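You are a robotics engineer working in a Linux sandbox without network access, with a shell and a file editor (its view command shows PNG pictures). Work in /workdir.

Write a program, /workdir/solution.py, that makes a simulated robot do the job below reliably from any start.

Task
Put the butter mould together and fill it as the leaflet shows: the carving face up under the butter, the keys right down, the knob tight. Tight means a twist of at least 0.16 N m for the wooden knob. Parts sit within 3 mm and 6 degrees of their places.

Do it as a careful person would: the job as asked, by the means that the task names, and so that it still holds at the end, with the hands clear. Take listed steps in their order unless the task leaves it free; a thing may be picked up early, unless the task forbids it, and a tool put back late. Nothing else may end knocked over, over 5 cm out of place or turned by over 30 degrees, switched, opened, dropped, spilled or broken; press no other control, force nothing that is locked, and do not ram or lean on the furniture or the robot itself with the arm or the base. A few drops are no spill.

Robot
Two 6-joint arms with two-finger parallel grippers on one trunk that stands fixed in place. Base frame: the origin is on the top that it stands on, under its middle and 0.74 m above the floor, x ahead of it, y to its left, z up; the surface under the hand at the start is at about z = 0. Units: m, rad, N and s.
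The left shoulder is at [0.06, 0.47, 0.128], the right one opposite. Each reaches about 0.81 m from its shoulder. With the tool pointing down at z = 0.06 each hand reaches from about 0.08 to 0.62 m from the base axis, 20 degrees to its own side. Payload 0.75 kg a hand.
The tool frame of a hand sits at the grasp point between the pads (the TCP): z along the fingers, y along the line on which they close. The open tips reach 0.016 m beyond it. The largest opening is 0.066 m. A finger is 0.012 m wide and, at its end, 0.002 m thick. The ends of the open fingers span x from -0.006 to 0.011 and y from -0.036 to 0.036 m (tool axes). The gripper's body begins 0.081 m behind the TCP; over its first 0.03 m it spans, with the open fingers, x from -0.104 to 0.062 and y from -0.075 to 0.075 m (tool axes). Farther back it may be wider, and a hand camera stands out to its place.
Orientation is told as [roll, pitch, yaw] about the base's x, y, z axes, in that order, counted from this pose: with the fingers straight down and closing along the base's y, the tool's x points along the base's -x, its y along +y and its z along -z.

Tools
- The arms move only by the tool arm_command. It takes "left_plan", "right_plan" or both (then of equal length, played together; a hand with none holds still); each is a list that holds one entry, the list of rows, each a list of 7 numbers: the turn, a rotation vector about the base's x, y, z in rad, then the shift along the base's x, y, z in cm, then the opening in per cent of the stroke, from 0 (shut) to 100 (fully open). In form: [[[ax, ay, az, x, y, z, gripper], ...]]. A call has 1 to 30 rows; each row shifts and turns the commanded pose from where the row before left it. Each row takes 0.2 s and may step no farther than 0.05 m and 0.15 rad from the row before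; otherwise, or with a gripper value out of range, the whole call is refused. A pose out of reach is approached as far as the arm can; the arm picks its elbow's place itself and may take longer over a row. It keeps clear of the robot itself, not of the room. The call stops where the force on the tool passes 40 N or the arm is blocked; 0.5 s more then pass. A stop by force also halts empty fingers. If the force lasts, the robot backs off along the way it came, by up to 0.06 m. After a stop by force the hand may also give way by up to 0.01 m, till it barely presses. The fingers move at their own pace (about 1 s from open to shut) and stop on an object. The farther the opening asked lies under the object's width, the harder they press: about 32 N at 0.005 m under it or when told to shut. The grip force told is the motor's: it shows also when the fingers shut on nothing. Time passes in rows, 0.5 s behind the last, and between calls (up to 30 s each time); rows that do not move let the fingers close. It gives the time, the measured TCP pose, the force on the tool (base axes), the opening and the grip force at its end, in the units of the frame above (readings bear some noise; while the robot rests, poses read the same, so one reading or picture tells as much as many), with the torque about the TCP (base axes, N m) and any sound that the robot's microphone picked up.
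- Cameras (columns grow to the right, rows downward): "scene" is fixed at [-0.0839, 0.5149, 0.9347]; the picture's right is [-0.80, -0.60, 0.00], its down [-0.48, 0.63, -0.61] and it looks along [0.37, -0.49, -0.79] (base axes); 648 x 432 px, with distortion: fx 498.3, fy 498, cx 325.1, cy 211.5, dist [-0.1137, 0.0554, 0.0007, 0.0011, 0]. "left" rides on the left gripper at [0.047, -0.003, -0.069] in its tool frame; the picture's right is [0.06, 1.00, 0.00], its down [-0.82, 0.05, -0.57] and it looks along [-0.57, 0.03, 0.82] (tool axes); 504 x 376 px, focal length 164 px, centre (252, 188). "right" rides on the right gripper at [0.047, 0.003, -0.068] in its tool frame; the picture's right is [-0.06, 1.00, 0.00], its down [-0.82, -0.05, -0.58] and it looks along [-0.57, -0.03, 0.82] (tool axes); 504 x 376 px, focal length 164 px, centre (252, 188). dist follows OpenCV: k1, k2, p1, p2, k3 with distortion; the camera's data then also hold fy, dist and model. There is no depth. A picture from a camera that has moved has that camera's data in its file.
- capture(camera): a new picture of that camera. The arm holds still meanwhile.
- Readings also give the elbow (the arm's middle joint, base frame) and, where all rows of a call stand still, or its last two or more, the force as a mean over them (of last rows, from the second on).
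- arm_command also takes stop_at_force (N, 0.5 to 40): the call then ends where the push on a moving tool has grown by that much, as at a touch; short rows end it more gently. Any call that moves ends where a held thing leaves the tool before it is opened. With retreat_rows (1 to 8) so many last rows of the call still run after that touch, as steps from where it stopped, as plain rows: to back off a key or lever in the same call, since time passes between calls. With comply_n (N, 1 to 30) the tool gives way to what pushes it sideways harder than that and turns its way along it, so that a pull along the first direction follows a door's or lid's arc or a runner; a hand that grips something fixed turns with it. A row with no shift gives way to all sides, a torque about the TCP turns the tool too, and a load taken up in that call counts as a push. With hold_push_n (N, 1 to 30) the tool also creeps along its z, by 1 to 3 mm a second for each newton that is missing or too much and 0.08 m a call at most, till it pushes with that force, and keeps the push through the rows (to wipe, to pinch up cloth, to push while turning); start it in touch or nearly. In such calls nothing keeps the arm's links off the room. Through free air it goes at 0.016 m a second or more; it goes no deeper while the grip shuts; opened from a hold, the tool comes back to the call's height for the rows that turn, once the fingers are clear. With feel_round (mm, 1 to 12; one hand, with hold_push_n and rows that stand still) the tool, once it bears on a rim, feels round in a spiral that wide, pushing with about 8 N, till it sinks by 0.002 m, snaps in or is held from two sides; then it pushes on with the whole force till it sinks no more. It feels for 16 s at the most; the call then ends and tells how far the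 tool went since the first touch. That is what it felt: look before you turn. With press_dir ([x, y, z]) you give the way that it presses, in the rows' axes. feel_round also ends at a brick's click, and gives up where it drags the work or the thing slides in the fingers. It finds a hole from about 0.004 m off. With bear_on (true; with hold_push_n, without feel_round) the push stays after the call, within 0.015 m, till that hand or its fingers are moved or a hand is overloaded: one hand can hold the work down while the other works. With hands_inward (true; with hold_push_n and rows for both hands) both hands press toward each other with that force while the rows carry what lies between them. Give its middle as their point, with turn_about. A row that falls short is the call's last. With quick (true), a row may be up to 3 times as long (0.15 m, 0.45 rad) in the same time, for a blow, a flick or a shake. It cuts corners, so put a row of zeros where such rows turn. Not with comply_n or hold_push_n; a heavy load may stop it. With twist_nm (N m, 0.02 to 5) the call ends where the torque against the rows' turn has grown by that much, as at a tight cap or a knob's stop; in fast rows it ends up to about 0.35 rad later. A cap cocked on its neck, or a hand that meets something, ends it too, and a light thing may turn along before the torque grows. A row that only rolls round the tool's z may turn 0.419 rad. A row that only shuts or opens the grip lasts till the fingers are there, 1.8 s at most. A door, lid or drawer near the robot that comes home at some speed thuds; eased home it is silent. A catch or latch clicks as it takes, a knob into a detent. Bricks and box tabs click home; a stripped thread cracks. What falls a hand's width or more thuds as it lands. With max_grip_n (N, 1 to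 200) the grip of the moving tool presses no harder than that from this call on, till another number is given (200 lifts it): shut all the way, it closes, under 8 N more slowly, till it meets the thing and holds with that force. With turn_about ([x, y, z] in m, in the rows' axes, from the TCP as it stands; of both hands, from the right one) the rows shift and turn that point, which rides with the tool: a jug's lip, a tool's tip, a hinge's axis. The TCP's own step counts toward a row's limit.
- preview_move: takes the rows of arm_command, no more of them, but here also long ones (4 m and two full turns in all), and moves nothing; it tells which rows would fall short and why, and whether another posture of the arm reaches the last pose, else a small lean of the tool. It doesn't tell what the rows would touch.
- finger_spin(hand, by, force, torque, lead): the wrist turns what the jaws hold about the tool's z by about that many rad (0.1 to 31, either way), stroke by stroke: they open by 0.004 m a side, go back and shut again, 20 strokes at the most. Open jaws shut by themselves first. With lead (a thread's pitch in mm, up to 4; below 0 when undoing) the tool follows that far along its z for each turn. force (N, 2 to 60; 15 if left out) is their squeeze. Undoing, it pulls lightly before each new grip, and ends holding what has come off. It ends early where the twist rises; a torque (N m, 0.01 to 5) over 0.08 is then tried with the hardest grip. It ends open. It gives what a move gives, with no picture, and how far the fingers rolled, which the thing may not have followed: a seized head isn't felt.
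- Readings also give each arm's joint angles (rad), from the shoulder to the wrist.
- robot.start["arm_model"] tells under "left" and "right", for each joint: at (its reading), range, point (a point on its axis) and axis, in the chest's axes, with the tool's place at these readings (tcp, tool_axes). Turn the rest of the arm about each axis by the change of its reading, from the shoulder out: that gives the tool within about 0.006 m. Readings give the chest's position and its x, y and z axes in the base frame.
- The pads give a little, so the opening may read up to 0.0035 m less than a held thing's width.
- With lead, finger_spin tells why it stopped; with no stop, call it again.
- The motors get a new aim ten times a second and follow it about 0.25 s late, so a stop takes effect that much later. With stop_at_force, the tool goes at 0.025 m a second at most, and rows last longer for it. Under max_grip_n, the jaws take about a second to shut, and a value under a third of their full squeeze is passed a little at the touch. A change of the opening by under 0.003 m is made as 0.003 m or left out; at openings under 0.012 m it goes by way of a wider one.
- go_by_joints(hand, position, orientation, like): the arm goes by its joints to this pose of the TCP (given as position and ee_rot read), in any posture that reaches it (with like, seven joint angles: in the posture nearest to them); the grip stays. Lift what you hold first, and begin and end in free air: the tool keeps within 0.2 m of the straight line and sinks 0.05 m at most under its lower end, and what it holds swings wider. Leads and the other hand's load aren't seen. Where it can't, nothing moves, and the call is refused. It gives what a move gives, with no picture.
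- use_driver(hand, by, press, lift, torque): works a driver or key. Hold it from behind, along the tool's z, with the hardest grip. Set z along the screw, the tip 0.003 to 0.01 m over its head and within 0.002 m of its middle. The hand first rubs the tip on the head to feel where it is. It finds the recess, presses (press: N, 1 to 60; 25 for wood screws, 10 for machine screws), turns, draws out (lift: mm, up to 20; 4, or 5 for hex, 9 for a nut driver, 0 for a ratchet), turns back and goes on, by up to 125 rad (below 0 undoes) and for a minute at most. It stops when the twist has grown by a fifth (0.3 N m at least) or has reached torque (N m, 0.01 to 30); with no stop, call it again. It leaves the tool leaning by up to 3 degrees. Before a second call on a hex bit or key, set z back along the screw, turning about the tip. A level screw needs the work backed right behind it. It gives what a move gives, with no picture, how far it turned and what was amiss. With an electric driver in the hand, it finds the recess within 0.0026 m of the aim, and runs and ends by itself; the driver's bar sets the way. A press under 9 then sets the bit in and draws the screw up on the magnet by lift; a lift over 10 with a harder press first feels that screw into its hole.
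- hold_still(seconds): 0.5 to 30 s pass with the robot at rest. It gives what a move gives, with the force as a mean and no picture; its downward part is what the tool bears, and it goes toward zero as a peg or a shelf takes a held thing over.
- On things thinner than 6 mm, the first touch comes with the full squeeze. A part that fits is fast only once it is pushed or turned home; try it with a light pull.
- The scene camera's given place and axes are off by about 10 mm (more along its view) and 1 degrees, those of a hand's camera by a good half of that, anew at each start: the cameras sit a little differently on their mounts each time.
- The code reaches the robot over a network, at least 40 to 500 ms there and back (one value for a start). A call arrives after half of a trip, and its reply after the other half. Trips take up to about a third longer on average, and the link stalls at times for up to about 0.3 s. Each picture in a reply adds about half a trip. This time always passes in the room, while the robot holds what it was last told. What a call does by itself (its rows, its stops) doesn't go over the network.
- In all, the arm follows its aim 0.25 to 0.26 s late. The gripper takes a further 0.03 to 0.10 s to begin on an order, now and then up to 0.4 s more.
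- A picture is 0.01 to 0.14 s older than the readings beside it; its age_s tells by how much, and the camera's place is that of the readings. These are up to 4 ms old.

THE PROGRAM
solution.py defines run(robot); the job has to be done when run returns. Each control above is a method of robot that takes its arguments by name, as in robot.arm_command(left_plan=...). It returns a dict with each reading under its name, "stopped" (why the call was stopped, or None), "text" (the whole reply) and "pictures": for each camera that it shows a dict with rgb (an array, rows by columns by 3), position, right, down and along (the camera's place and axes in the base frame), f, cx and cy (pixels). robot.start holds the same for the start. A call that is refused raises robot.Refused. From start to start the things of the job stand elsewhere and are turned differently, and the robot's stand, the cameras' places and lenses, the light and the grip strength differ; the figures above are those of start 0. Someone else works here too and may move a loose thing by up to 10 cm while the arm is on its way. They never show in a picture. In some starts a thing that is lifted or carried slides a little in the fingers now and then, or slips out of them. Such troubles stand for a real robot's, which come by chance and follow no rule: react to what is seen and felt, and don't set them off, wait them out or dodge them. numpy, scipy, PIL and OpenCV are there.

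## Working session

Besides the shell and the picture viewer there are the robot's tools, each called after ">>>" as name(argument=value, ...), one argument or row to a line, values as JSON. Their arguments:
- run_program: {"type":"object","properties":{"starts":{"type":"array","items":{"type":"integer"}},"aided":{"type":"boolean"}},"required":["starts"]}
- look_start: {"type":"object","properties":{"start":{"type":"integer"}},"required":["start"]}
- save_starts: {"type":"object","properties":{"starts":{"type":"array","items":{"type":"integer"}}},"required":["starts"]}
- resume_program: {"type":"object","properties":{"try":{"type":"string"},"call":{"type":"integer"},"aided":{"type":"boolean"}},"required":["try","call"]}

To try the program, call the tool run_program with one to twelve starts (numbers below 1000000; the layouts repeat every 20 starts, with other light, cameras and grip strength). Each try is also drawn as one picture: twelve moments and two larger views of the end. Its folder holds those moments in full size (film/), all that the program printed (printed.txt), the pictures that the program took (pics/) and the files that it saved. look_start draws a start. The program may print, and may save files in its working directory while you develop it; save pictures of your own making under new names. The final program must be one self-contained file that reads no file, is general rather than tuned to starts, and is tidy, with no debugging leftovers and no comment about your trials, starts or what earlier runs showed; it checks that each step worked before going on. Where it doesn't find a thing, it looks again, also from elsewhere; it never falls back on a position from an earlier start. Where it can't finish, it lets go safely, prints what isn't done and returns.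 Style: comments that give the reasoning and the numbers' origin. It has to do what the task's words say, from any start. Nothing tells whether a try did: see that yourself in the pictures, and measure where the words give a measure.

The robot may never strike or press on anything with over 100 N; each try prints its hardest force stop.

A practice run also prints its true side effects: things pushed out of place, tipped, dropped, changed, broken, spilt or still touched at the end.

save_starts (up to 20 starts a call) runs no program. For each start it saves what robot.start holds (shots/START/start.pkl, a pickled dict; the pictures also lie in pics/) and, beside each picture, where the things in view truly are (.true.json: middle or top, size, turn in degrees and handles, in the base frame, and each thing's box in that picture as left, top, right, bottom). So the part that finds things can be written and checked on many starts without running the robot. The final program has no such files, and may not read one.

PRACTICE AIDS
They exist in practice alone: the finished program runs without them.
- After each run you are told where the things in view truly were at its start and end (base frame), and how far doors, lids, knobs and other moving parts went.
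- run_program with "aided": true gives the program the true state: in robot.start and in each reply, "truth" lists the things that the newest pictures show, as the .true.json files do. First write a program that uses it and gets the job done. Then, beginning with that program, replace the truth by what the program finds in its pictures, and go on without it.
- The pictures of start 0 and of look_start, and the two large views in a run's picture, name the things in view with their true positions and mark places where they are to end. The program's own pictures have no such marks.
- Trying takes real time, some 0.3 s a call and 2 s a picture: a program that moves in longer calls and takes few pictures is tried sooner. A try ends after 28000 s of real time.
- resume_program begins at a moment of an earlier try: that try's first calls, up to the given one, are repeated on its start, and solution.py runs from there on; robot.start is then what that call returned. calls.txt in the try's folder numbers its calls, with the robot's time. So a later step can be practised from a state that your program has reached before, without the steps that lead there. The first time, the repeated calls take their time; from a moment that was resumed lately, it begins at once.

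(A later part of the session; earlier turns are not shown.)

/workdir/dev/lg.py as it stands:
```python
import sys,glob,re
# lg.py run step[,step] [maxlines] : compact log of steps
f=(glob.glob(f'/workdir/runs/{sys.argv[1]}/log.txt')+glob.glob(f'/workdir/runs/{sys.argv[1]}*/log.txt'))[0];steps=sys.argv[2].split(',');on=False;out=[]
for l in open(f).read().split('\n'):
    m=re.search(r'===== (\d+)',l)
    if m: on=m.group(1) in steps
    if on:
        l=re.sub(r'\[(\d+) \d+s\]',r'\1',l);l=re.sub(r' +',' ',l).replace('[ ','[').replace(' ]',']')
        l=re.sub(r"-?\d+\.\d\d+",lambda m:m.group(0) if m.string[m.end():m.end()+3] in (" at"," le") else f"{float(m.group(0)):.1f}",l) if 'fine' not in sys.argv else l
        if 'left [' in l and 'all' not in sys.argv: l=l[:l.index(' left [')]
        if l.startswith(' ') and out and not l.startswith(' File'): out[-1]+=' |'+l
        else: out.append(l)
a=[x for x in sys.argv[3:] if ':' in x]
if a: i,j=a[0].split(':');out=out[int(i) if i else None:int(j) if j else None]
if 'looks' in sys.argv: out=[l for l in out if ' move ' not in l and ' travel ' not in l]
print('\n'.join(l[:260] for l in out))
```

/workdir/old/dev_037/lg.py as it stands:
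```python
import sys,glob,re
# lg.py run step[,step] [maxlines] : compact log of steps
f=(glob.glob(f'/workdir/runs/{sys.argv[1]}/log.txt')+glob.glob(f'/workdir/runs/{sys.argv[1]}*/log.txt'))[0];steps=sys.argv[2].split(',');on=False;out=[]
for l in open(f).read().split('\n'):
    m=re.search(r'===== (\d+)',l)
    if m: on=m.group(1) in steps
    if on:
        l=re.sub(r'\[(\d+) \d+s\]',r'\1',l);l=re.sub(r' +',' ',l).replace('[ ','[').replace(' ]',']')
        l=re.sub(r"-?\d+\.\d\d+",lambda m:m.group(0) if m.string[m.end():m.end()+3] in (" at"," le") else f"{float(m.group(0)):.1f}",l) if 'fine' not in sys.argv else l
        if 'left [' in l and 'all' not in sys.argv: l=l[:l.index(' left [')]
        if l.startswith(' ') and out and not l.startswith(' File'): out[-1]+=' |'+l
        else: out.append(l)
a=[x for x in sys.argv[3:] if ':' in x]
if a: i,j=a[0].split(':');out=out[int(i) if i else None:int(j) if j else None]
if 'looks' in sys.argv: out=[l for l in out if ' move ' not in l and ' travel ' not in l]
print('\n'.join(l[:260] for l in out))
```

>>> run_program(
  starts=[61,79,70,72,43,44,47,48,51,53],
  aided=true,
)

```text
start 61: the program ran to its end; ended at 2130 s after 942 calls; force stops 0; side effects: none; picture: runs/041_start61/film.png
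truly, at the start (base frame, m): mould plinth middle [0.335, 0.015, 0.011], turned -90.0 degrees; end board middle [0.302, 0.25, 0.045], turned -90.0 degrees; side board middle [0.262, 0.38, 0.041], turned -90.0 degrees; end board middle [0.302, 0.18, 0.045], turned -90.0 degrees; side board middle [0.347, 0.38, 0.041], turned -90.0 degrees; walnut key middle [0.25, -0.155, 0.046], turned -90.0 degrees; walnut key middle [0.25, -0.215, 0.046], turned -90.0 degrees; walnut key middle [0.25, -0.275, 0.046], turned -90.0 degrees; walnut key middle [0.25, -0.335, 0.046], turned -90.0 degrees; carved block middle [0.453, 0.277, 0.016], turned 24.0 degrees; butter block middle [0.365, -0.195, 0.029], turned -90.0 degrees; presser plate middle [0.334, -0.331, 0.032], turned -70.0 degrees; wooden knob middle [0.472, -0.26, 0.027], turned -90.0 degrees; butter board middle [0.362, -0.28, 0.016], turned -90.0 degrees; mould board middle [0.362, 0.31, 0.011], turned -90.0 degrees; butter mould leaflet middle [0.636, 0.022, 0.133], turned -90.0 degrees
truly, at the end (base frame, m): mould plinth middle [0.325, 0.011, 0.011], turned -86.0 degrees; end board middle [0.329, -0.049, 0.049], turned -86.0 degrees; side board middle [0.359, 0.012, 0.053], turned 94.0 degrees; end board middle [0.321, 0.069, 0.049], turned -86.0 degrees; side board middle [0.291, 0.007, 0.053], turned -86.0 degrees; walnut key middle [0.371, 0.072, 0.066], turned -86.0 degrees; walnut key middle [0.271, 0.065, 0.066], turned 94.0 degrees; walnut key middle [0.379, -0.046, 0.066], turned -86.0 degrees; walnut key middle [0.278, -0.054, 0.067], turned 94.0 degrees; butter block middle [0.325, 0.01, 0.053], turned -86.0 degrees; presser plate middle [0.308, 0.0, 0.106], turned -138.0 degrees; wooden knob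 middle [0.308, 0.0, 0.134], turned 161.0 degrees; butter board middle [0.362, -0.28, 0.016], turned -90.0 degrees; mould board middle [0.362, 0.31, 0.011], turned -90.0 degrees
Trouble: the knob is not where it was.
Trouble: the knob is not on the stud.
Trouble: the knob was not found.
Trouble: the knob was not found.
Trouble: the knob was not found.
Trouble: the knob was not found.
Trouble: the knob was not found.
Trouble: the knob was not found.
0:survey@0 1:end@43 2:end@76 3:carved@108 4:side@137 5:side@210 6:key@268 7:key@311 8:key@353 9:key@393 10:butter@435 11:presser@468 12:knob@500 ! 13:search@533 14:review@541 15:knob@543 ! 16:search@619 ! 17:search@672 ! 18:search@726 ! 19:search@780 ! 20:search@834 ! 21:search@888 ! 22:search@942 t 2130 cpu 272

start 79: the program ran to its end; ended at 1208 s after 662 calls; force stops 0; side effects: none; picture: runs/041_start79/film.png
truly, at the start (base frame, m): mould plinth middle [0.335, -0.085, 0.011], turned -90.0 degrees; end board middle [0.302, 0.15, 0.045], turned -90.0 degrees; side board middle [0.262, 0.28, 0.041], turned -90.0 degrees; end board middle [0.297, 0.376, 0.045], turned -175.0 degrees; side board middle [0.347, 0.28, 0.041], turned -90.0 degrees; walnut key middle [0.25, -0.255, 0.046], turned -90.0 degrees; walnut key middle [0.25, -0.315, 0.046], turned -90.0 degrees; walnut key middle [0.25, -0.375, 0.046], turned -90.0 degrees; walnut key middle [0.25, -0.435, 0.046], turned -90.0 degrees; carved block middle [0.505, 0.196, 0.016], turned 136.0 degrees; butter block middle [0.365, -0.295, 0.029], turned -90.0 degrees; presser plate middle [0.508, -0.456, 0.032], turned -131.0 degrees; wooden knob middle [0.472, -0.36, 0.027], turned -90.0 degrees; mould board middle [0.362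, 0.21, 0.011], turned -90.0 degrees; butter board middle [0.362, -0.38, 0.016], turned -90.0 degrees; butter mould leaflet middle [0.635, -0.085, 0.133], turned -90.0 degrees
truly, at the end (base frame, m): mould plinth middle [0.336, -0.085, 0.011], turned -90.0 degrees; end board middle [0.336, -0.143, 0.049], turned -90.0 degrees; side board middle [0.371, -0.084, 0.053], turned -90.0 degrees; end board middle [0.336, -0.025, 0.049], turned -90.0 degrees; side board middle [0.301, -0.084, 0.053], turned -90.0 degrees; walnut key middle [0.387, -0.025, 0.066], turned -90.0 degrees; walnut key middle [0.285, -0.025, 0.066], turned 90.0 degrees; walnut key middle [0.386, -0.144, 0.066], turned -90.0 degrees; walnut key middle [0.285, -0.143, 0.066], turned 90.0 degrees; carved block middle [0.336, -0.085, 0.028], turned 90.0 degrees; butter block middle [0.337, -0.083, 0.053], turned -91.0 degrees; presser plate middle [0.336, -0.083, 0.094], turned -90.0 degrees; wooden knob middle [0.336, -0.083, 0.121], turned -151.0 degrees; butter board middle [0.362, -0.38, 0.016], turned -90.0 degrees; mould board middle [0.362, 0.21, 0.011], turned -90.0 degrees
The mould is together and filled, and the knob is tight.
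0:survey@0 1:end@43 2:end@76 3:carved@110 4:side@138 5:side@197 6:key@282 7:key@324 8:key@366 9:key@407 10:butter@449 11:presser@482 12:knob@517 13:end@661 t 1208 cpu 114

start 70: the program ran to its end; ended at 1409 s after 713 calls; force stops 0; side effects: none; picture: runs/041_start70/film.png
truly, at the start (base frame, m): mould plinth middle [0.335, 0.015, 0.011], turned -90.0 degrees; end board middle [0.302, 0.25, 0.045], turned -90.0 degrees; side board middle [0.262, 0.38, 0.041], turned -90.0 degrees; end board middle [0.158, 0.163, 0.035], turned -95.0 degrees; side board middle [0.347, 0.38, 0.041], turned -90.0 degrees; walnut key middle [0.251, -0.155, 0.046], turned -90.0 degrees; walnut key middle [0.25, -0.215, 0.046], turned -90.0 degrees; walnut key middle [0.25, -0.275, 0.046], turned -90.0 degrees; walnut key middle [0.25, -0.335, 0.046], turned -90.0 degrees; carved block middle [0.464, 0.271, 0.016], turned 88.0 degrees; butter block middle [0.383, -0.176, 0.029], turned -4.0 degrees; presser plate middle [0.386, -0.377, 0.032], turned 14.0 degrees; wooden knob middle [0.472, -0.26, 0.027], turned -90.0 degrees; butter board middle [0.362, -0.28, 0.016], turned -90.0 degrees; mould board middle [0.362, 0.31, 0.011], turned -90.0 degrees; butter mould leaflet middle [0.635, 0.015, 0.133], turned -90.0 degrees
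truly, at the end (base frame, m): mould plinth middle [0.337, 0.014, 0.011], turned -90.0 degrees; end board middle [0.337, 0.073, 0.049], turned -91.0 degrees; side board middle [0.371, 0.014, 0.053], turned -91.0 degrees; end board middle [0.336, -0.045, 0.049], turned -91.0 degrees; side board middle [0.302, 0.015, 0.053], turned -91.0 degrees; walnut key middle [0.388, 0.072, 0.066], turned -91.0 degrees; walnut key middle [0.287, 0.073, 0.066], turned 89.0 degrees; walnut key middle [0.387, -0.046, 0.066], turned -91.0 degrees; walnut key middle [0.286, -0.045, 0.066], turned 89.0 degrees; presser plate middle [0.336, 0.014, 0.094], turned 88.0 degrees; wooden knob middle [0.336, 0.014, 0.121], turned 105.0 degrees; mould board middle [0.363, 0.31, 0.011], turned -90.0 degrees; butter board middle [0.362, -0.28, 0.016], turned -90.0 degrees
Trouble: the left arm was stopped in row 8 (left hand): the held thing left the tool; the commanded pose is now the measured one.
Trouble: the knob is not where it was.
The mould is together and filled, and the knob is tight.
0:survey@0 1:end@43 ! 2:search@56 3:end@63 4:end@95 5:carved@127 6:side@155 7:side@218 8:key@296 9:key@338 10:key@380 11:key@421 12:butter@485 13:presser@519 14:knob@553 ! 15:search@559 16:review@566 17:knob@568 18:end@712 t 1409 cpu 132

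start 72: the program ran to its end; ended at 1459 s after 670 calls; force stops 0; side effects: none; picture: runs/041_start72/film.png
truly, at the start (base frame, m): mould plinth middle [0.335, 0.015, 0.011], turned -90.0 degrees; end board middle [0.302, 0.25, 0.045], turned -90.0 degrees; side board middle [0.262, 0.38, 0.041], turned -90.0 degrees; end board middle [0.302, 0.18, 0.045], turned -90.0 degrees; side board middle [0.347, 0.38, 0.041], turned -90.0 degrees; walnut key middle [0.251, -0.155, 0.046], turned -90.0 degrees; walnut key middle [0.25, -0.215, 0.046], turned -90.0 degrees; walnut key middle [0.25, -0.275, 0.046], turned -90.0 degrees; walnut key middle [0.25, -0.335, 0.046], turned -90.0 degrees; carved block middle [0.468, 0.261, 0.016], turned 127.0 degrees; butter block middle [0.404, -0.15, 0.029], turned 176.0 degrees; presser plate middle [0.346, -0.379, 0.032], turned -77.0 degrees; wooden knob middle [0.438, -0.272, 0.027], turned -167.0 degrees; butter board middle [0.362, -0.28, 0.016], turned -90.0 degrees; mould board middle [0.362, 0.31, 0.011], turned -90.0 degrees; butter mould leaflet middle [0.635, 0.015, 0.133], turned -90.0 degrees
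truly, at the end (base frame, m): mould plinth middle [0.333, 0.015, 0.011], turned -90.0 degrees; end board middle [0.332, -0.044, 0.049], turned -91.0 degrees; side board middle [0.368, 0.015, 0.053], turned -91.0 degrees; end board middle [0.334, 0.074, 0.049], turned -91.0 degrees; side board middle [0.299, 0.016, 0.053], turned -91.0 degrees; walnut key middle [0.384, 0.074, 0.066], turned -91.0 degrees; walnut key middle [0.283, 0.075, 0.066], turned 89.0 degrees; walnut key middle [0.383, -0.044, 0.066], turned -91.0 degrees; walnut key middle [0.282, -0.043, 0.066], turned 89.0 degrees; presser plate middle [0.333, 0.016, 0.094], turned -91.0 degrees; wooden knob middle [0.333, 0.016, 0.121], turned 13.0 degrees; butter board middle [0.361, -0.28, 0.016], turned -90.0 degrees; mould board middle [0.361, 0.31, 0.011], turned -90.0 degrees
The mould is together and filled, and the knob is tight.
0:survey@0 1:end@43 2:end@75 3:carved@107 4:side@135 5:side@214 6:key@287 7:key@329 8:key@370 9:key@411 10:butter@453 11:presser@487 12:knob@520 13:end@669 t 1459 cpu 119

start 43: the program ran to its end; ended at 1338 s after 686 calls; force stops 0; side effects: none; picture: runs/041_start43/film.png
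truly, at the start (base frame, m): mould plinth middle [0.335, 0.015, 0.011], turned -90.0 degrees; end board middle [0.302, 0.25, 0.045], turned -90.0 degrees; side board middle [0.262, 0.38, 0.041], turned -90.0 degrees; end board middle [0.218, 0.166, 0.045], turned -91.0 degrees; side board middle [0.347, 0.38, 0.041], turned -90.0 degrees; walnut key middle [0.251, -0.155, 0.046], turned -90.0 degrees; walnut key middle [0.25, -0.215, 0.046], turned -90.0 degrees; walnut key middle [0.25, -0.275, 0.046], turned -90.0 degrees; walnut key middle [0.25, -0.335, 0.046], turned -90.0 degrees; carved block middle [0.488, 0.328, 0.016], turned 37.0 degrees; butter block middle [0.463, -0.162, 0.029], turned 114.0 degrees; presser plate middle [0.389, -0.431, 0.032], turned -168.0 degrees; wooden knob middle [0.472, -0.26, 0.027], turned -90.0 degrees; butter board middle [0.362, -0.28, 0.016], turned -90.0 degrees; mould board middle [0.362, 0.31, 0.011], turned -90.0 degrees; butter mould leaflet middle [0.635, 0.015, 0.133], turned -90.0 degrees
truly, at the end (base frame, m): mould plinth middle [0.335, 0.015, 0.011], turned -90.0 degrees; end board middle [0.335, -0.044, 0.049], turned -91.0 degrees; side board middle [0.37, 0.015, 0.053], turned -91.0 degrees; end board middle [0.336, 0.074, 0.049], turned -91.0 degrees; side board middle [0.301, 0.016, 0.053], turned -91.0 degrees; walnut key middle [0.386, 0.074, 0.066], turned -91.0 degrees; walnut key middle [0.286, 0.075, 0.066], turned 89.0 degrees; walnut key middle [0.385, -0.044, 0.066], turned -91.0 degrees; walnut key middle [0.284, -0.043, 0.066], turned 89.0 degrees; butter block middle [0.338, 0.015, 0.053], turned 89.0 degrees; presser plate middle [0.336, 0.016, 0.094], turned -92.0 degrees; wooden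 knob middle [0.336, 0.016, 0.121], turned -83.0 degrees; mould board middle [0.362, 0.31, 0.011], turned -90.0 degrees; butter board middle [0.362, -0.28, 0.016], turned -90.0 degrees
The mould is together and filled, and the knob is tight.
0:survey@0 1:end@43 2:end@76 3:carved@116 4:side@145 5:side@203 6:key@261 7:key@303 8:key@352 9:key@393 10:butter@435 11:presser@506 12:knob@540 13:end@685 t 1338 cpu 125

start 44: the program ran to its end; ended at 1285 s after 654 calls; force stops 0; side effects: none; picture: runs/041_start44/film.png
truly, at the start (base frame, m): mould plinth middle [0.335, 0.015, 0.011], turned -90.0 degrees; end board middle [0.302, 0.25, 0.045], turned -90.0 degrees; side board middle [0.262, 0.38, 0.041], turned -90.0 degrees; end board middle [0.302, 0.345, 0.045], turned -3.0 degrees; side board middle [0.347, 0.38, 0.041], turned -90.0 degrees; walnut key middle [0.251, -0.155, 0.046], turned -90.0 degrees; walnut key middle [0.25, -0.215, 0.046], turned -90.0 degrees; walnut key middle [0.25, -0.275, 0.046], turned -90.0 degrees; walnut key middle [0.25, -0.335, 0.046], turned -90.0 degrees; carved block middle [0.479, 0.311, 0.016], turned -25.0 degrees; butter block middle [0.422, -0.161, 0.029], turned 15.0 degrees; presser plate middle [0.502, -0.324, 0.032], turned -180.0 degrees; wooden knob middle [0.472, -0.26, 0.027], turned -90.0 degrees; mould board middle [0.362, 0.31, 0.011], turned -90.0 degrees; butter board middle [0.362, -0.28, 0.016], turned -90.0 degrees; butter mould leaflet middle [0.635, 0.015, 0.133], turned -90.0 degrees
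truly, at the end (base frame, m): mould plinth middle [0.334, 0.016, 0.011], turned -90.0 degrees; end board middle [0.334, -0.043, 0.049], turned -91.0 degrees; side board middle [0.369, 0.016, 0.053], turned -91.0 degrees; end board middle [0.335, 0.075, 0.049], turned 89.0 degrees; side board middle [0.299, 0.017, 0.053], turned -91.0 degrees; walnut key middle [0.385, 0.075, 0.066], turned -91.0 degrees; walnut key middle [0.284, 0.076, 0.066], turned 89.0 degrees; walnut key middle [0.384, -0.043, 0.066], turned -91.0 degrees; walnut key middle [0.283, -0.043, 0.066], turned 89.0 degrees; butter block middle [0.335, 0.015, 0.053], turned 89.0 degrees; presser plate middle [0.335, 0.017, 0.094], turned -91.0 degrees; wooden knob middle [0.335, 0.017, 0.121], turned 97.0 degrees; mould board middle [0.362, 0.31, 0.011], turned -90.0 degrees; butter board middle [0.362, -0.28, 0.016], turned -90.0 degrees
The mould is together and filled, and the knob is tight.
0:survey@0 1:end@43 2:end@76 3:carved@109 4:side@137 5:side@195 6:key@259 7:key@301 8:key@343 9:key@384 10:butter@442 11:presser@475 12:knob@506 13:end@653 t 1284 cpu 123

start 47: the program ran to its end; ended at 1474 s after 733 calls; force stops 0; side effects: none; picture: runs/041_start47/film.png
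truly, at the start (base frame, m): mould plinth middle [0.335, -0.085, 0.011], turned -90.0 degrees; end board middle [0.302, 0.15, 0.045], turned -90.0 degrees; side board middle [0.262, 0.28, 0.041], turned -90.0 degrees; end board middle [0.302, 0.08, 0.045], turned -90.0 degrees; side board middle [0.347, 0.28, 0.041], turned -90.0 degrees; walnut key middle [0.251, -0.255, 0.046], turned -90.0 degrees; walnut key middle [0.25, -0.315, 0.046], turned -90.0 degrees; walnut key middle [0.25, -0.375, 0.046], turned -90.0 degrees; walnut key middle [0.25, -0.435, 0.046], turned -90.0 degrees; carved block middle [0.45, 0.304, 0.016], turned 81.0 degrees; butter block middle [0.344, -0.247, 0.029], turned -18.0 degrees; presser plate middle [0.374, -0.519, 0.032], turned -103.0 degrees; wooden knob middle [0.396, -0.359, 0.027], turned 143.0 degrees; butter board middle [0.362, -0.38, 0.016], turned -90.0 degrees; mould board middle [0.362, 0.21, 0.011], turned -90.0 degrees; butter mould leaflet middle [0.635, -0.085, 0.133], turned -90.0 degrees
truly, at the end (base frame, m): mould plinth middle [0.334, -0.083, 0.011], turned -90.0 degrees; end board middle [0.334, -0.142, 0.049], turned -90.0 degrees; side board middle [0.369, -0.082, 0.053], turned -90.0 degrees; end board middle [0.334, -0.023, 0.049], turned -90.0 degrees; side board middle [0.299, -0.082, 0.053], turned -90.0 degrees; walnut key middle [0.384, -0.023, 0.066], turned -90.0 degrees; walnut key middle [0.283, -0.023, 0.066], turned 90.0 degrees; walnut key middle [0.385, -0.141, 0.066], turned -90.0 degrees; walnut key middle [0.284, -0.141, 0.066], turned 90.0 degrees; carved block middle [0.334, -0.083, 0.028], turned -90.0 degrees; butter block middle [0.337, -0.081, 0.053], turned -90.0 degrees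; presser plate middle [0.334, -0.081, 0.094], turned -91.0 degrees; wooden knob middle [0.334, -0.081, 0.121], turned 91.0 degrees; butter board middle [0.362, -0.38, 0.016], turned -90.0 degrees; mould board middle [0.362, 0.21, 0.011], turned -90.0 degrees
Trouble: the knob is not where it was.
The mould is together and filled, and the knob is tight.
0:survey@0 1:end@43 2:end@92 3:carved@124 4:side@153 5:side@244 6:key@308 7:key@349 8:key@391 9:key@440 10:butter@482 11:presser@557 12:knob@591 ! 13:search@599 14:review@606 15:knob@608 16:end@732 t 1474 cpu 121

start 48: the program ran to its end; ended at 1262 s after 654 calls; force stops 0; side effects: none; picture: runs/041_start48/film.png
truly, at the start (base frame, m): mould plinth middle [0.335, 0.015, 0.011], turned -90.0 degrees; end board middle [0.302, 0.25, 0.045], turned -90.0 degrees; side board middle [0.262, 0.38, 0.041], turned -90.0 degrees; end board middle [0.293, 0.161, 0.045], turned -104.0 degrees; side board middle [0.347, 0.38, 0.041], turned -90.0 degrees; walnut key middle [0.251, -0.155, 0.046], turned -90.0 degrees; walnut key middle [0.25, -0.215, 0.046], turned -90.0 degrees; walnut key middle [0.25, -0.275, 0.046], turned -90.0 degrees; walnut key middle [0.25, -0.335, 0.046], turned -90.0 degrees; carved block middle [0.449, 0.244, 0.016], turned -61.0 degrees; butter block middle [0.371, -0.163, 0.029], turned 2.0 degrees; presser plate middle [0.361, -0.32, 0.032], turned 25.0 degrees; wooden knob middle [0.455, -0.267, 0.027], turned -52.0 degrees; butter board middle [0.362, -0.28, 0.016], turned -90.0 degrees; mould board middle [0.362, 0.31, 0.011], turned -90.0 degrees; butter mould leaflet middle [0.635, 0.015, 0.133], turned -90.0 degrees
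truly, at the end (base frame, m): mould plinth middle [0.334, 0.017, 0.011], turned -90.0 degrees; end board middle [0.334, -0.042, 0.049], turned -90.0 degrees; side board middle [0.369, 0.017, 0.053], turned -90.0 degrees; end board middle [0.334, 0.076, 0.049], turned -90.0 degrees; side board middle [0.299, 0.018, 0.053], turned -90.0 degrees; walnut key middle [0.385, 0.076, 0.066], turned -90.0 degrees; walnut key middle [0.283, 0.076, 0.066], turned 90.0 degrees; walnut key middle [0.384, -0.042, 0.066], turned -90.0 degrees; walnut key middle [0.283, -0.042, 0.066], turned 90.0 degrees; butter block middle [0.335, 0.019, 0.053], turned 89.0 degrees; presser plate middle [0.334, 0.018, 0.094], turned 89.0 degrees; wooden knob middle [0.334, 0.018, 0.121], turned 128.0 degrees; mould board middle [0.361, 0.31, 0.011], turned -90.0 degrees; butter board middle [0.361, -0.28, 0.016], turned -90.0 degrees
The mould is together and filled, and the knob is tight.
0:survey@0 1:end@43 2:end@76 3:carved@108 4:side@136 5:side@194 6:key@261 7:key@303 8:key@345 9:key@386 10:butter@461 11:presser@494 12:knob@528 13:end@653 t 1262 cpu 126

start 51: the program ran to its end; ended at 1365 s after 687 calls; force stops 0; side effects: none; picture: runs/041_start51/film.png
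truly, at the start (base frame, m): mould plinth middle [0.335, 0.065, 0.011], turned -90.0 degrees; end board middle [0.302, 0.3, 0.045], turned -90.0 degrees; side board middle [0.262, 0.43, 0.041], turned -90.0 degrees; end board middle [0.283, 0.239, 0.045], turned -95.0 degrees; side board middle [0.347, 0.43, 0.041], turned -90.0 degrees; walnut key middle [0.251, -0.105, 0.046], turned -90.0 degrees; walnut key middle [0.25, -0.165, 0.046], turned -90.0 degrees; walnut key middle [0.25, -0.225, 0.046], turned -90.0 degrees; walnut key middle [0.25, -0.285, 0.046], turned -90.0 degrees; carved block middle [0.468, 0.296, 0.016], turned 112.0 degrees; butter block middle [0.466, -0.123, 0.029], turned 59.0 degrees; presser plate middle [0.453, -0.348, 0.032], turned 13.0 degrees; wooden knob middle [0.472, -0.21, 0.027], turned -90.0 degrees; butter board middle [0.362, -0.23, 0.016], turned -90.0 degrees; mould board middle [0.362, 0.36, 0.011], turned -90.0 degrees; butter mould leaflet middle [0.635, 0.065, 0.133], turned -90.0 degrees
truly, at the end (base frame, m): mould plinth middle [0.335, 0.065, 0.011], turned -90.0 degrees; end board middle [0.335, 0.007, 0.049], turned -90.0 degrees; side board middle [0.37, 0.066, 0.053], turned -90.0 degrees; end board middle [0.335, 0.125, 0.049], turned -90.0 degrees; side board middle [0.3, 0.066, 0.053], turned -90.0 degrees; walnut key middle [0.385, 0.007, 0.066], turned -90.0 degrees; walnut key middle [0.284, 0.007, 0.066], turned 90.0 degrees; walnut key middle [0.386, 0.125, 0.066], turned -90.0 degrees; walnut key middle [0.285, 0.125, 0.066], turned 90.0 degrees; butter block middle [0.337, 0.065, 0.053], turned 90.0 degrees; presser plate middle [0.335, 0.066, 0.094], turned 88.0 degrees; wooden knob middle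 [0.335, 0.066, 0.121], turned 98.0 degrees; mould board middle [0.362, 0.36, 0.011], turned -90.0 degrees; butter board middle [0.362, -0.23, 0.016], turned -90.0 degrees
Trouble: the left arm was stopped in row 8 (left hand): the held thing left the tool; the commanded pose is now the measured one.
The mould is together and filled, and the knob is tight.
0:survey@0 1:end@43 2:end@76 3:carved@108 4:side@136 ! 5:search@148 6:review@155 7:side@157 8:side@242 9:key@300 10:key@349 11:key@391 12:key@432 13:butter@474 14:presser@507 15:knob@541 16:end@686 t 1365 cpu 125

start 53: the program ran to its end; ended at 1191 s after 636 calls; force stops 0; side effects: none; picture: runs/041_start53/film.png
truly, at the start (base frame, m): mould plinth middle [0.335, 0.015, 0.011], turned -90.0 degrees; end board middle [0.302, 0.25, 0.045], turned -90.0 degrees; side board middle [0.262, 0.38, 0.041], turned -90.0 degrees; end board middle [0.162, 0.149, 0.035], turned -73.0 degrees; side board middle [0.347, 0.38, 0.041], turned -90.0 degrees; walnut key middle [0.251, -0.155, 0.046], turned -90.0 degrees; walnut key middle [0.25, -0.215, 0.046], turned -90.0 degrees; walnut key middle [0.25, -0.275, 0.046], turned -90.0 degrees; walnut key middle [0.25, -0.335, 0.046], turned -90.0 degrees; carved block middle [0.481, 0.289, 0.016], turned 110.0 degrees; butter block middle [0.343, -0.184, 0.029], turned 176.0 degrees; presser plate middle [0.37, -0.377, 0.032], turned 83.0 degrees; wooden knob middle [0.472, -0.26, 0.027], turned -90.0 degrees; butter board middle [0.362, -0.28, 0.016], turned -90.0 degrees; mould board middle [0.362, 0.31, 0.011], turned -90.0 degrees; butter mould leaflet middle [0.637, 0.004, 0.133], turned -90.0 degrees
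truly, at the end (base frame, m): mould plinth middle [0.336, 0.014, 0.011], turned -90.0 degrees; end board middle [0.336, -0.045, 0.049], turned -90.0 degrees; side board middle [0.371, 0.013, 0.053], turned -90.0 degrees; end board middle [0.336, 0.073, 0.049], turned -90.0 degrees; side board middle [0.301, 0.014, 0.053], turned -90.0 degrees; walnut key middle [0.387, 0.073, 0.066], turned -90.0 degrees; walnut key middle [0.286, 0.073, 0.066], turned 90.0 degrees; walnut key middle [0.386, -0.046, 0.066], turned -90.0 degrees; walnut key middle [0.285, -0.046, 0.066], turned 90.0 degrees; butter block middle [0.337, 0.013, 0.053], turned 91.0 degrees; presser plate middle [0.337, 0.013, 0.094], turned 89.0 degrees; wooden knob middle [0.337, 0.013, 0.121], turned 99.0 degrees; mould board middle [0.362, 0.31, 0.011], turned -90.0 degrees; butter board middle [0.362, -0.28, 0.016], turned -90.0 degrees
The mould is together and filled, and the knob is tight.
0:survey@0 1:end@43 2:end@76 3:carved@108 4:side@136 5:side@194 6:key@249 7:key@290 8:key@332 9:key@373 10:butter@415 11:presser@449 12:knob@482 13:end@635 t 1191 cpu 118
```

```bash
cd /workdir && for r in runs/041*; do echo -n "${r: -2}: "; grep -a "butter est" $r/log.txt | sed 's/.*est//; s/  */ /g' | tr '\n' ';'; echo; done; python3 dev/lk.py 041_start47 10 | cut -c1-130 | tail -44; grep -a "thread" runs/041*/log.txt | cut -c15-150
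```

```text
43:  [-2.01 -0.71] is [-2. -2. 42.]; [-2.41 1. ] is [ 1. 1. 42.]; [-2.27 0.78] is [ 3. 0. 42.]; [-2.24 1.03] is [ 3. 1. 42.];
44:  [-1.44 -1.33] is [ 1. -3. 42.];
47:  [-2.53 1.27] is [-3. 1. 42.]; [-2.87 -0.1 ] is [ 0. 0. 42.]; [-2.56 1.84] is [ 3. 2. 42.]; [-2.8 1.84] is [ 3. 2. 42.];
48:  [-0.98 1.33] is [ 0. 2. 42.];
51:  [-0.49 -0.84] is [ 2. -2. 42.];
53:  [-1.06 1.42] is [-1. 2. 42.];
61:  [-0.67 -0.57] is [-1. -1. 42.];
70:  [-1.17 -0.28] is [-1. -1. 42.];
72:  [0.43 1.49] is [-1. 2. 42.];
79:  [1.09 1.25] is [ 0. 2. 42.];
519 grip 0 -> 0 0
520 move r off [-0.1 1.4 -0.3] [0 0 0.1] q2 1.4 tw 0 w 0
521 look#140 0.82
522 move r off [-0.2 -0.1 -0.6] [0.3 -0.2 0.1] q2 1.4 tw 0 w 0
523 move r off [-0.2 0.2 -0.4] [0.1 -0.1 0.1] q2 1.4 tw 0 w 0
524 move r off [-0.2 0.3 1.1] [0.1 -0.1 0.1] q2 1.4 tw 0 w 0
525 move r off [0.2 1.1 0.9] [0.4 -0.3 0.2] q2 1.4 tw 0 w 0
526 move r off [0.1 1 2] [0.3 -0.2 0.2] q2 1.4 tw 0 w 0
527 move r off [0 1.2 3.2] [0.3 -0.2 0.2] q2 1.4 tw 0 w 0
528 move r off [-1.9 1.6 3] [0.3 -0.1 0.3] q2 1.4 tw 0 w 0
529 move r off [-1.3 0.2 -1.5] [0 -0.1 -0.3] q2 1.4 tw 0 w 0
530 travel r off [-1.3 0.8 -0.3] [-0.2 -0.2 0.1] q2 1.3 tw 0 w 66
531 true butter [334 -84 53] -88 0;
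531 look#141 0.81 | mould 0.83 at [-0.8 0.6 0.3]
531 butter est [-2.9 -0.1] is [0 0 42]
532 grip 0 -> 0 0.1
533 move r off [-1 -0.5 -1.7] [0 0.1 0.1] q2 1.4 tw 0 w 0
534 look#142 0.82
535 move r off [0.1 -0.2 -0.3] [0.1 0.1 0.1] q2 1.4 tw 0 w 0
536 move r off [-0.5 0.4 0.4] [0.1 -0.1 0.1] q2 1.4 tw 0 w 0
537 move r off [0.3 1.1 0.9] [0.3 -0.3 0.1] q2 1.4 tw 0 w 0
538 move r off [0.2 0.5 1.8] [0.2 -0.3 0.1] q2 1.4 tw 0 w 0
539 move r off [0.1 0.8 2.4] [0.1 -0.2 0.1] q2 1.4 tw 0 w 0
540 move r off [0.4 1.4 2.9] [0.4 -0.4 0.1] q2 1.4 tw 0 w 0
541 move r off [-2.9 3.3 3.7] [0.1 -0.1 0.1] q2 1.4 tw 0 w 0
542 move r off [-0.6 1.2 -2.2] [0 0 -0.3] q2 1.3 tw 0 w 0
543 travel r off [-1.2 0.8 -0.6] [0.2 -0.1 -0.1] q2 1.3 tw 0 w 66
544 true butter [337 -82 53] -89 0;
544 look#143 0.80 | mould 0.82 at [-0.7 0.6 0.3]
544 butter est [-2.6 1.8] is [3 2 42]
545 grip 0 -> 0 0.1
546 move r off [-0.1 2 0.7] [0.1 -0.1 0.1] q2 1.4 tw 0 w 0
547 look#144 0.81
548 move r off [0.7 1.6 1.8] [0.3 -0.3 0.1] q2 1.4 tw 0 w 0
549 move r off [0.1 0.7 1.6] [0.1 -0.2 0] q2 1.4 tw 0 w 0
550 move r off [0.1 0.7 1.1] [0.2 -0.3 0.1] q2 1.4 tw 0 w 0
551 move r off [0.1 1.1 1.4] [0.3 -0.3 0.1] q2 1.4 tw 0 w 0
552 move r off [0.3 0.7 2.2] [0.2 -0.3 0.1] q2 1.4 tw 0 w 0
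553 move r off [0.3 0.8 3.5] [0.1 -0.3 0.1] q2 1.4 tw 0 w 0
554 move r off [-3.6 3.8 2.4] [0.7 0.2 0.4] q2 1.4 tw 0 w 0
555 move r off [-1.2 0 -2.8] [0.1 -0.1 -0.1] q2 1.4 tw 0 w 0
556 travel r off [0.6 -0.8 -1.4] [0.2 -0.1 0.1] q2 1.3 tw 0 w 66
557 look#145 0.81 | mould 0.82 at [-0.7 0.6 0.3]
557 butter est [-2.8 1.8] is [3 2 42]
43/log.txt:[593 1100s] thread True [ 0.03 -0.94  5.29] [('presser', [0.336, 0.014, 0.094]), ('wooden', [0.335, 0.014, 0.127])]
44/log.txt:[557 1036s] thread True [-1.61  0.44  5.61] [('presser', [0.333, 0.015, 0.094]), ('wooden', [0.333, 0.015, 0.127])]
47/log.txt:[636 1216s] thread True [ 0.4  -0.42  6.52] [('presser', [0.334, -0.083, 0.094]), ('wooden', [0.334, -0.082, 0.127])]
48/log.txt:[579 1057s] thread True [-1.01  1.5   5.81] [('presser', [0.332, 0.018, 0.094]), ('wooden', [0.332, 0.018, 0.127])]
51/log.txt:[593 1123s] thread True [0.57 0.02 5.81] [('presser', [0.336, 0.066, 0.094]), ('wooden', [0.336, 0.066, 0.127])]
53/log.txt:[541 958s] thread True [ 0.95 -1.34  5.69] [('presser', [0.337, 0.013, 0.094]), ('wooden', [0.337, 0.013, 0.127])]
61/log.txt:[570 1052s] thread True [ 0.07 -0.04  6.02] [('presser', [0.331, 0.018, 0.094]), ('wooden', [0.331, 0.018, 0.127])]
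70/log.txt:[619 1168s] thread True [ 0.62 -0.88  5.74] [('presser', [0.338, 0.013, 0.094]), ('wooden', [0.338, 0.013, 0.127])]
72/log.txt:[571 1181s] thread True [-1.47  1.8   6.49] [('presser', [0.331, 0.018, 0.095]), ('wooden', [0.33, 0.019, 0.128])]
79/log.txt:[545 940s] thread True [-0.33 -0.98  5.89] [('presser', [0.335, -0.086, 0.094]), ('wooden', [0.335, -0.086, 0.127])]
```

```bash
cd /workdir && python3 dev/lk.py 041_start61 15 pr kn | cut -c1-210 | tail -75
```

```text
545 travel l off [-1.2 0.5 -2.9] [0.1 -0.3 -0.2] q2 1.7 tw 0 w 51.5
546 look#156 0.77 | knob 0.62 at [-137.3 68.1 -22.3] [0.1 -0.2 -1]
547 move l off [-1 -0.4 0.6] [-0.1 -0.1 -0.1] q2 1.8 tw 0 w 51.5
548 look#157 0.70 | knob 0.65 at [-137.7 68.5 -22.2] [0.1 -0.3 -1]
549 move l off [-0.6 -0.5 -0.3] [-0.2 0.1 -0.1] q2 1.8 tw 0 w 51.5
550 grip 0 -> 34.5 25.2
551 move l off [-0.5 1.9 -2.8] [0.5 0.2 0] q2 1.7 tw 0 w 34.5
552 true wooden [191 85 49] -48 1;
552 look#158 0.78 | 0.74 tips [0.1 3.3 21.8] [-0.3 -0.1 -0.1]
554 travel l off [-0.8 0.1 0.5] [-0.3 0.1 0] q2 0.7 tw 0 w 34.5
555 true wooden [330 18 158] 133 1;
555 look#159 0.79 | 0.70 tips [-0.1 -3.3 21.8] [0.3 0.1 0] | mould 0.82 at [-4.2 2.2 1.2] | now [0.2 1.8 119.5] [-0.2 -0.5 -0.3] | pr [0.9 0.4 -0.1 -0.3 0.4 -0.1]
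556 travel l off [-1.2 0 -0.9] [0 0.1 0.1] q2 0.7 tw 0 w 34.5
557 look#160 0.81 | 0.66 tips [-0.1 -3.3 21.8] [0.3 0.1 0] | mould 0.83 at [-4 2.2 1.3] | now [-0.1 1.8 121.8] [-0.1 0 -0.7] | pr [0.9 0.4 0 -0.3 0.3 -0.2]
558 b [1.4 0.2 4.9] tr [0 0 0]
559 true wooden [330 18 136] 132 1;
559 look#161 0.78 | 0.68 tips [-0.1 -3.3 21.7] [0.3 0.1 0] | mould 0.79 at [-3.9 2.3 1.2] | now [0.1 1.6 98.1] [0.4 0.2 -0.7] | pr [0.7 0.4 0 -0.3 0.2 0.3]
560 b [-0.1 2.5 2.5] tr [0 0 0]
561 b [0.6 0.9 3.4] tr [0 0 0]
562 b [0.6 0.9 2.1] tr [0.4 0.6 0]
563 b [0.1 0.2 2] tr [0.7 1.1 0]
564 b [0 0.1 0.8] tr [0.7 1.1 0]
565 b [-0.1 0.4 -0.4] tr [0.7 1.1 0]
566 b [0 0.7 -2.1] tr [0.7 1.1 0]
567 true wooden [331 18 128] 132 0;
567 look#162 0.81 | 0.67 tips [-0.1 -3.3 21.7] [0.3 0.1 0] | mould 0.82 at [-4 1.9 1.3] | now [1.2 0.7 89.7] [-0.5 -0.1 -0.7] | pr [1.1 0.8 -0.1 0.1 0 -0.1]
569 move l off [-0.9 -1.1 1.7] [-0.3 -0.2 0.2] q2 0.8 tw 0 w 34.5
570 true wooden [331 18 127] -166 0;
570 look#163 0.79 | 0.68 tips [-0.1 -3.3 21.7] [0.3 0.1 0] | mould 0.84 at [-4.3 2.3 1.2] | now [1.5 0.6 88] [-0.1 0.1 61.4] | pr [1.4 0.7 -0.4 -0.4 -0.5 -1.5]
570 thread True [0.1 0 6] [('presser', [0.3, 0, 0.1]), ('wooden', [0.3, 0, 0.1])]
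570 entered [0.7 1.1 0]
571 grip 52 -> 51.7 0
573 move l off [-0.8 -0.5 -2.2] [-0.1 -0.1 -0.1] q2 0.9 tw 0 w 51.7
574 look#164 0.81 | mould 0.83 at [-3.9 2.2 1.1] | pr [0.7 0.6 0.5 -0.2 0.1 -1.4] | kn [-0.7 0 1 0 0 0]
575 move l off [-1.3 1.5 -1] [-0.2 0.1 0.2] q2 0.9 tw 0 w 51.7
576 grip 0 -> 34.5 11.4
578 move l off [-1.3 -0.6 -0.9] [0.1 -0.2 0.5] q2 0.9 tw 0 w 34.5
579 grip 52 -> 51.7 0.1
581 move l off [0.2 0.2 -2.5] [0 0 0.2] q2 0.9 tw 0 w 51.7
582 true wooden [332 18 126] -103 0;
582 look#165 0.77 | mould 0.84 at [-3.8 2.2 1.2] | pr [1 0.1 0 0 0.1 -0.2] | kn [0 -0.6 0 0 0 0]
583 move l off [-0.1 0.1 -2.6] [-0.1 -0.1 0] q2 0.9 tw 0 w 51.7
584 grip 0 -> 34.5 11.9
586 move l off [-1.3 -0.9 -2.6] [0.1 -0.2 0] q2 0.9 tw 0 w 34.5
587 grip 52 -> 51.7 0
589 move l off [0.1 0.4 -1.9] [0 0.1 0] q2 0.9 tw -0.1 w 51.7
590 true wooden [332 17 125] -40 0;
590 look#166 0.81 | mould 0.83 at [-3.8 2.4 1.1] | pr [1 -0.2 -0.2 0 0.1 -0.1] | kn [0 -0.9 0 0 0.1 0]
591 move l off [0.6 0.1 -2] [0 -0.1 0.1] q2 0.9 tw 0 w 51.7
592 grip 0 -> 34.8 11.9
594 move l off [-1.9 -0.4 -1.9] [-0.1 -0.1 0.1] q2 0.9 tw 0.1 w 34.8
595 grip 52 -> 51.7 0
597 move l off [0.7 0.6 -6.3] [0.1 0.1 -0.2] q2 0.9 tw 0 w 51.7
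598 true wooden [331 18 124] 24 0;
598 look#167 0.80 | mould 0.84 at [-3.9 2.1 1.2] | pr [0.6 -0.8 0.5 -0.1 0 -0.4] | kn [-0.3 -0.1 -0.5 0 0 0]
599 move l off [-0.3 0.7 -9.3] [0.3 0.4 0.2] q2 0.9 tw 0 w 51.7
600 grip 0 -> 34.8 11.6
602 move l off [-0.2 1.1 -2.5] [-0.1 -0.2 0.1] q2 0.9 tw 0.1 w 34.1
603 grip 52 -> 52.1 0.1
605 move l off [1 1 -7.5] [0.3 0.1 0] q2 0.9 tw 0 w 52.1
606 true presser [329 16 103] -95 11; wooden [333 20 132] 92 11;
606 look#168 0.60 | mould 0.67 at [-3.5 1.9 1] | pr [2.1 -0.8 0.1 0 0.1 0] | kn [0.7 -0.6 1.2 0 0 0]
607 move l off [0.4 0.3 -2.2] [-0.1 -0.1 0.2] q2 0.9 tw 0 w 52.1
608 grip 0 -> 35 12.3
610 move l off [-2.4 -1.1 -3.4] [0.1 0.1 0.4] q2 0.9 tw 0.1 w 32.1
611 grip 52 -> 52.1 0
613 move l off [2.1 2.2 0.3] [-0.4 -0.2 0.1] q2 0.9 tw 0 w 52.1
614 true mould [325 11 11] -86 0; end [329 -49 49] -86 2; side [359 12 53] 94 0; end [321 68 49] -86 1; side [291 7 53] -86 0; walnut [371 72 66] -86 2; walnut [271 64 66] 94 1; walnut [379 -46 66] -86 2; walnu
614 look#169 0.30
614 wide plinth 0.00 to 0.44 at [-5.6 -3.5 0 0 0 1.8] | mould 0.55 at [-9.1 -2.4 3.4] | pr [1.1 -0.1 0.1 0 0.1 0.4] | kn [0.5 -0.2 0.6 0 0 0]
615 move l off [1.9 3.7 0.7] [-0.1 -0.2 0.1] q2 0.9 tw -0.1 w 52.1
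616 grip 0 -> 0 20.1
616 TROUBLE the knob is not on the stud
617 grip 10 -> 9.9 0.1
618 move l off [-0.3 1.8 -2.8] [-0.2 0 0.1] q2 0.8 tw 0 w 9.9
```

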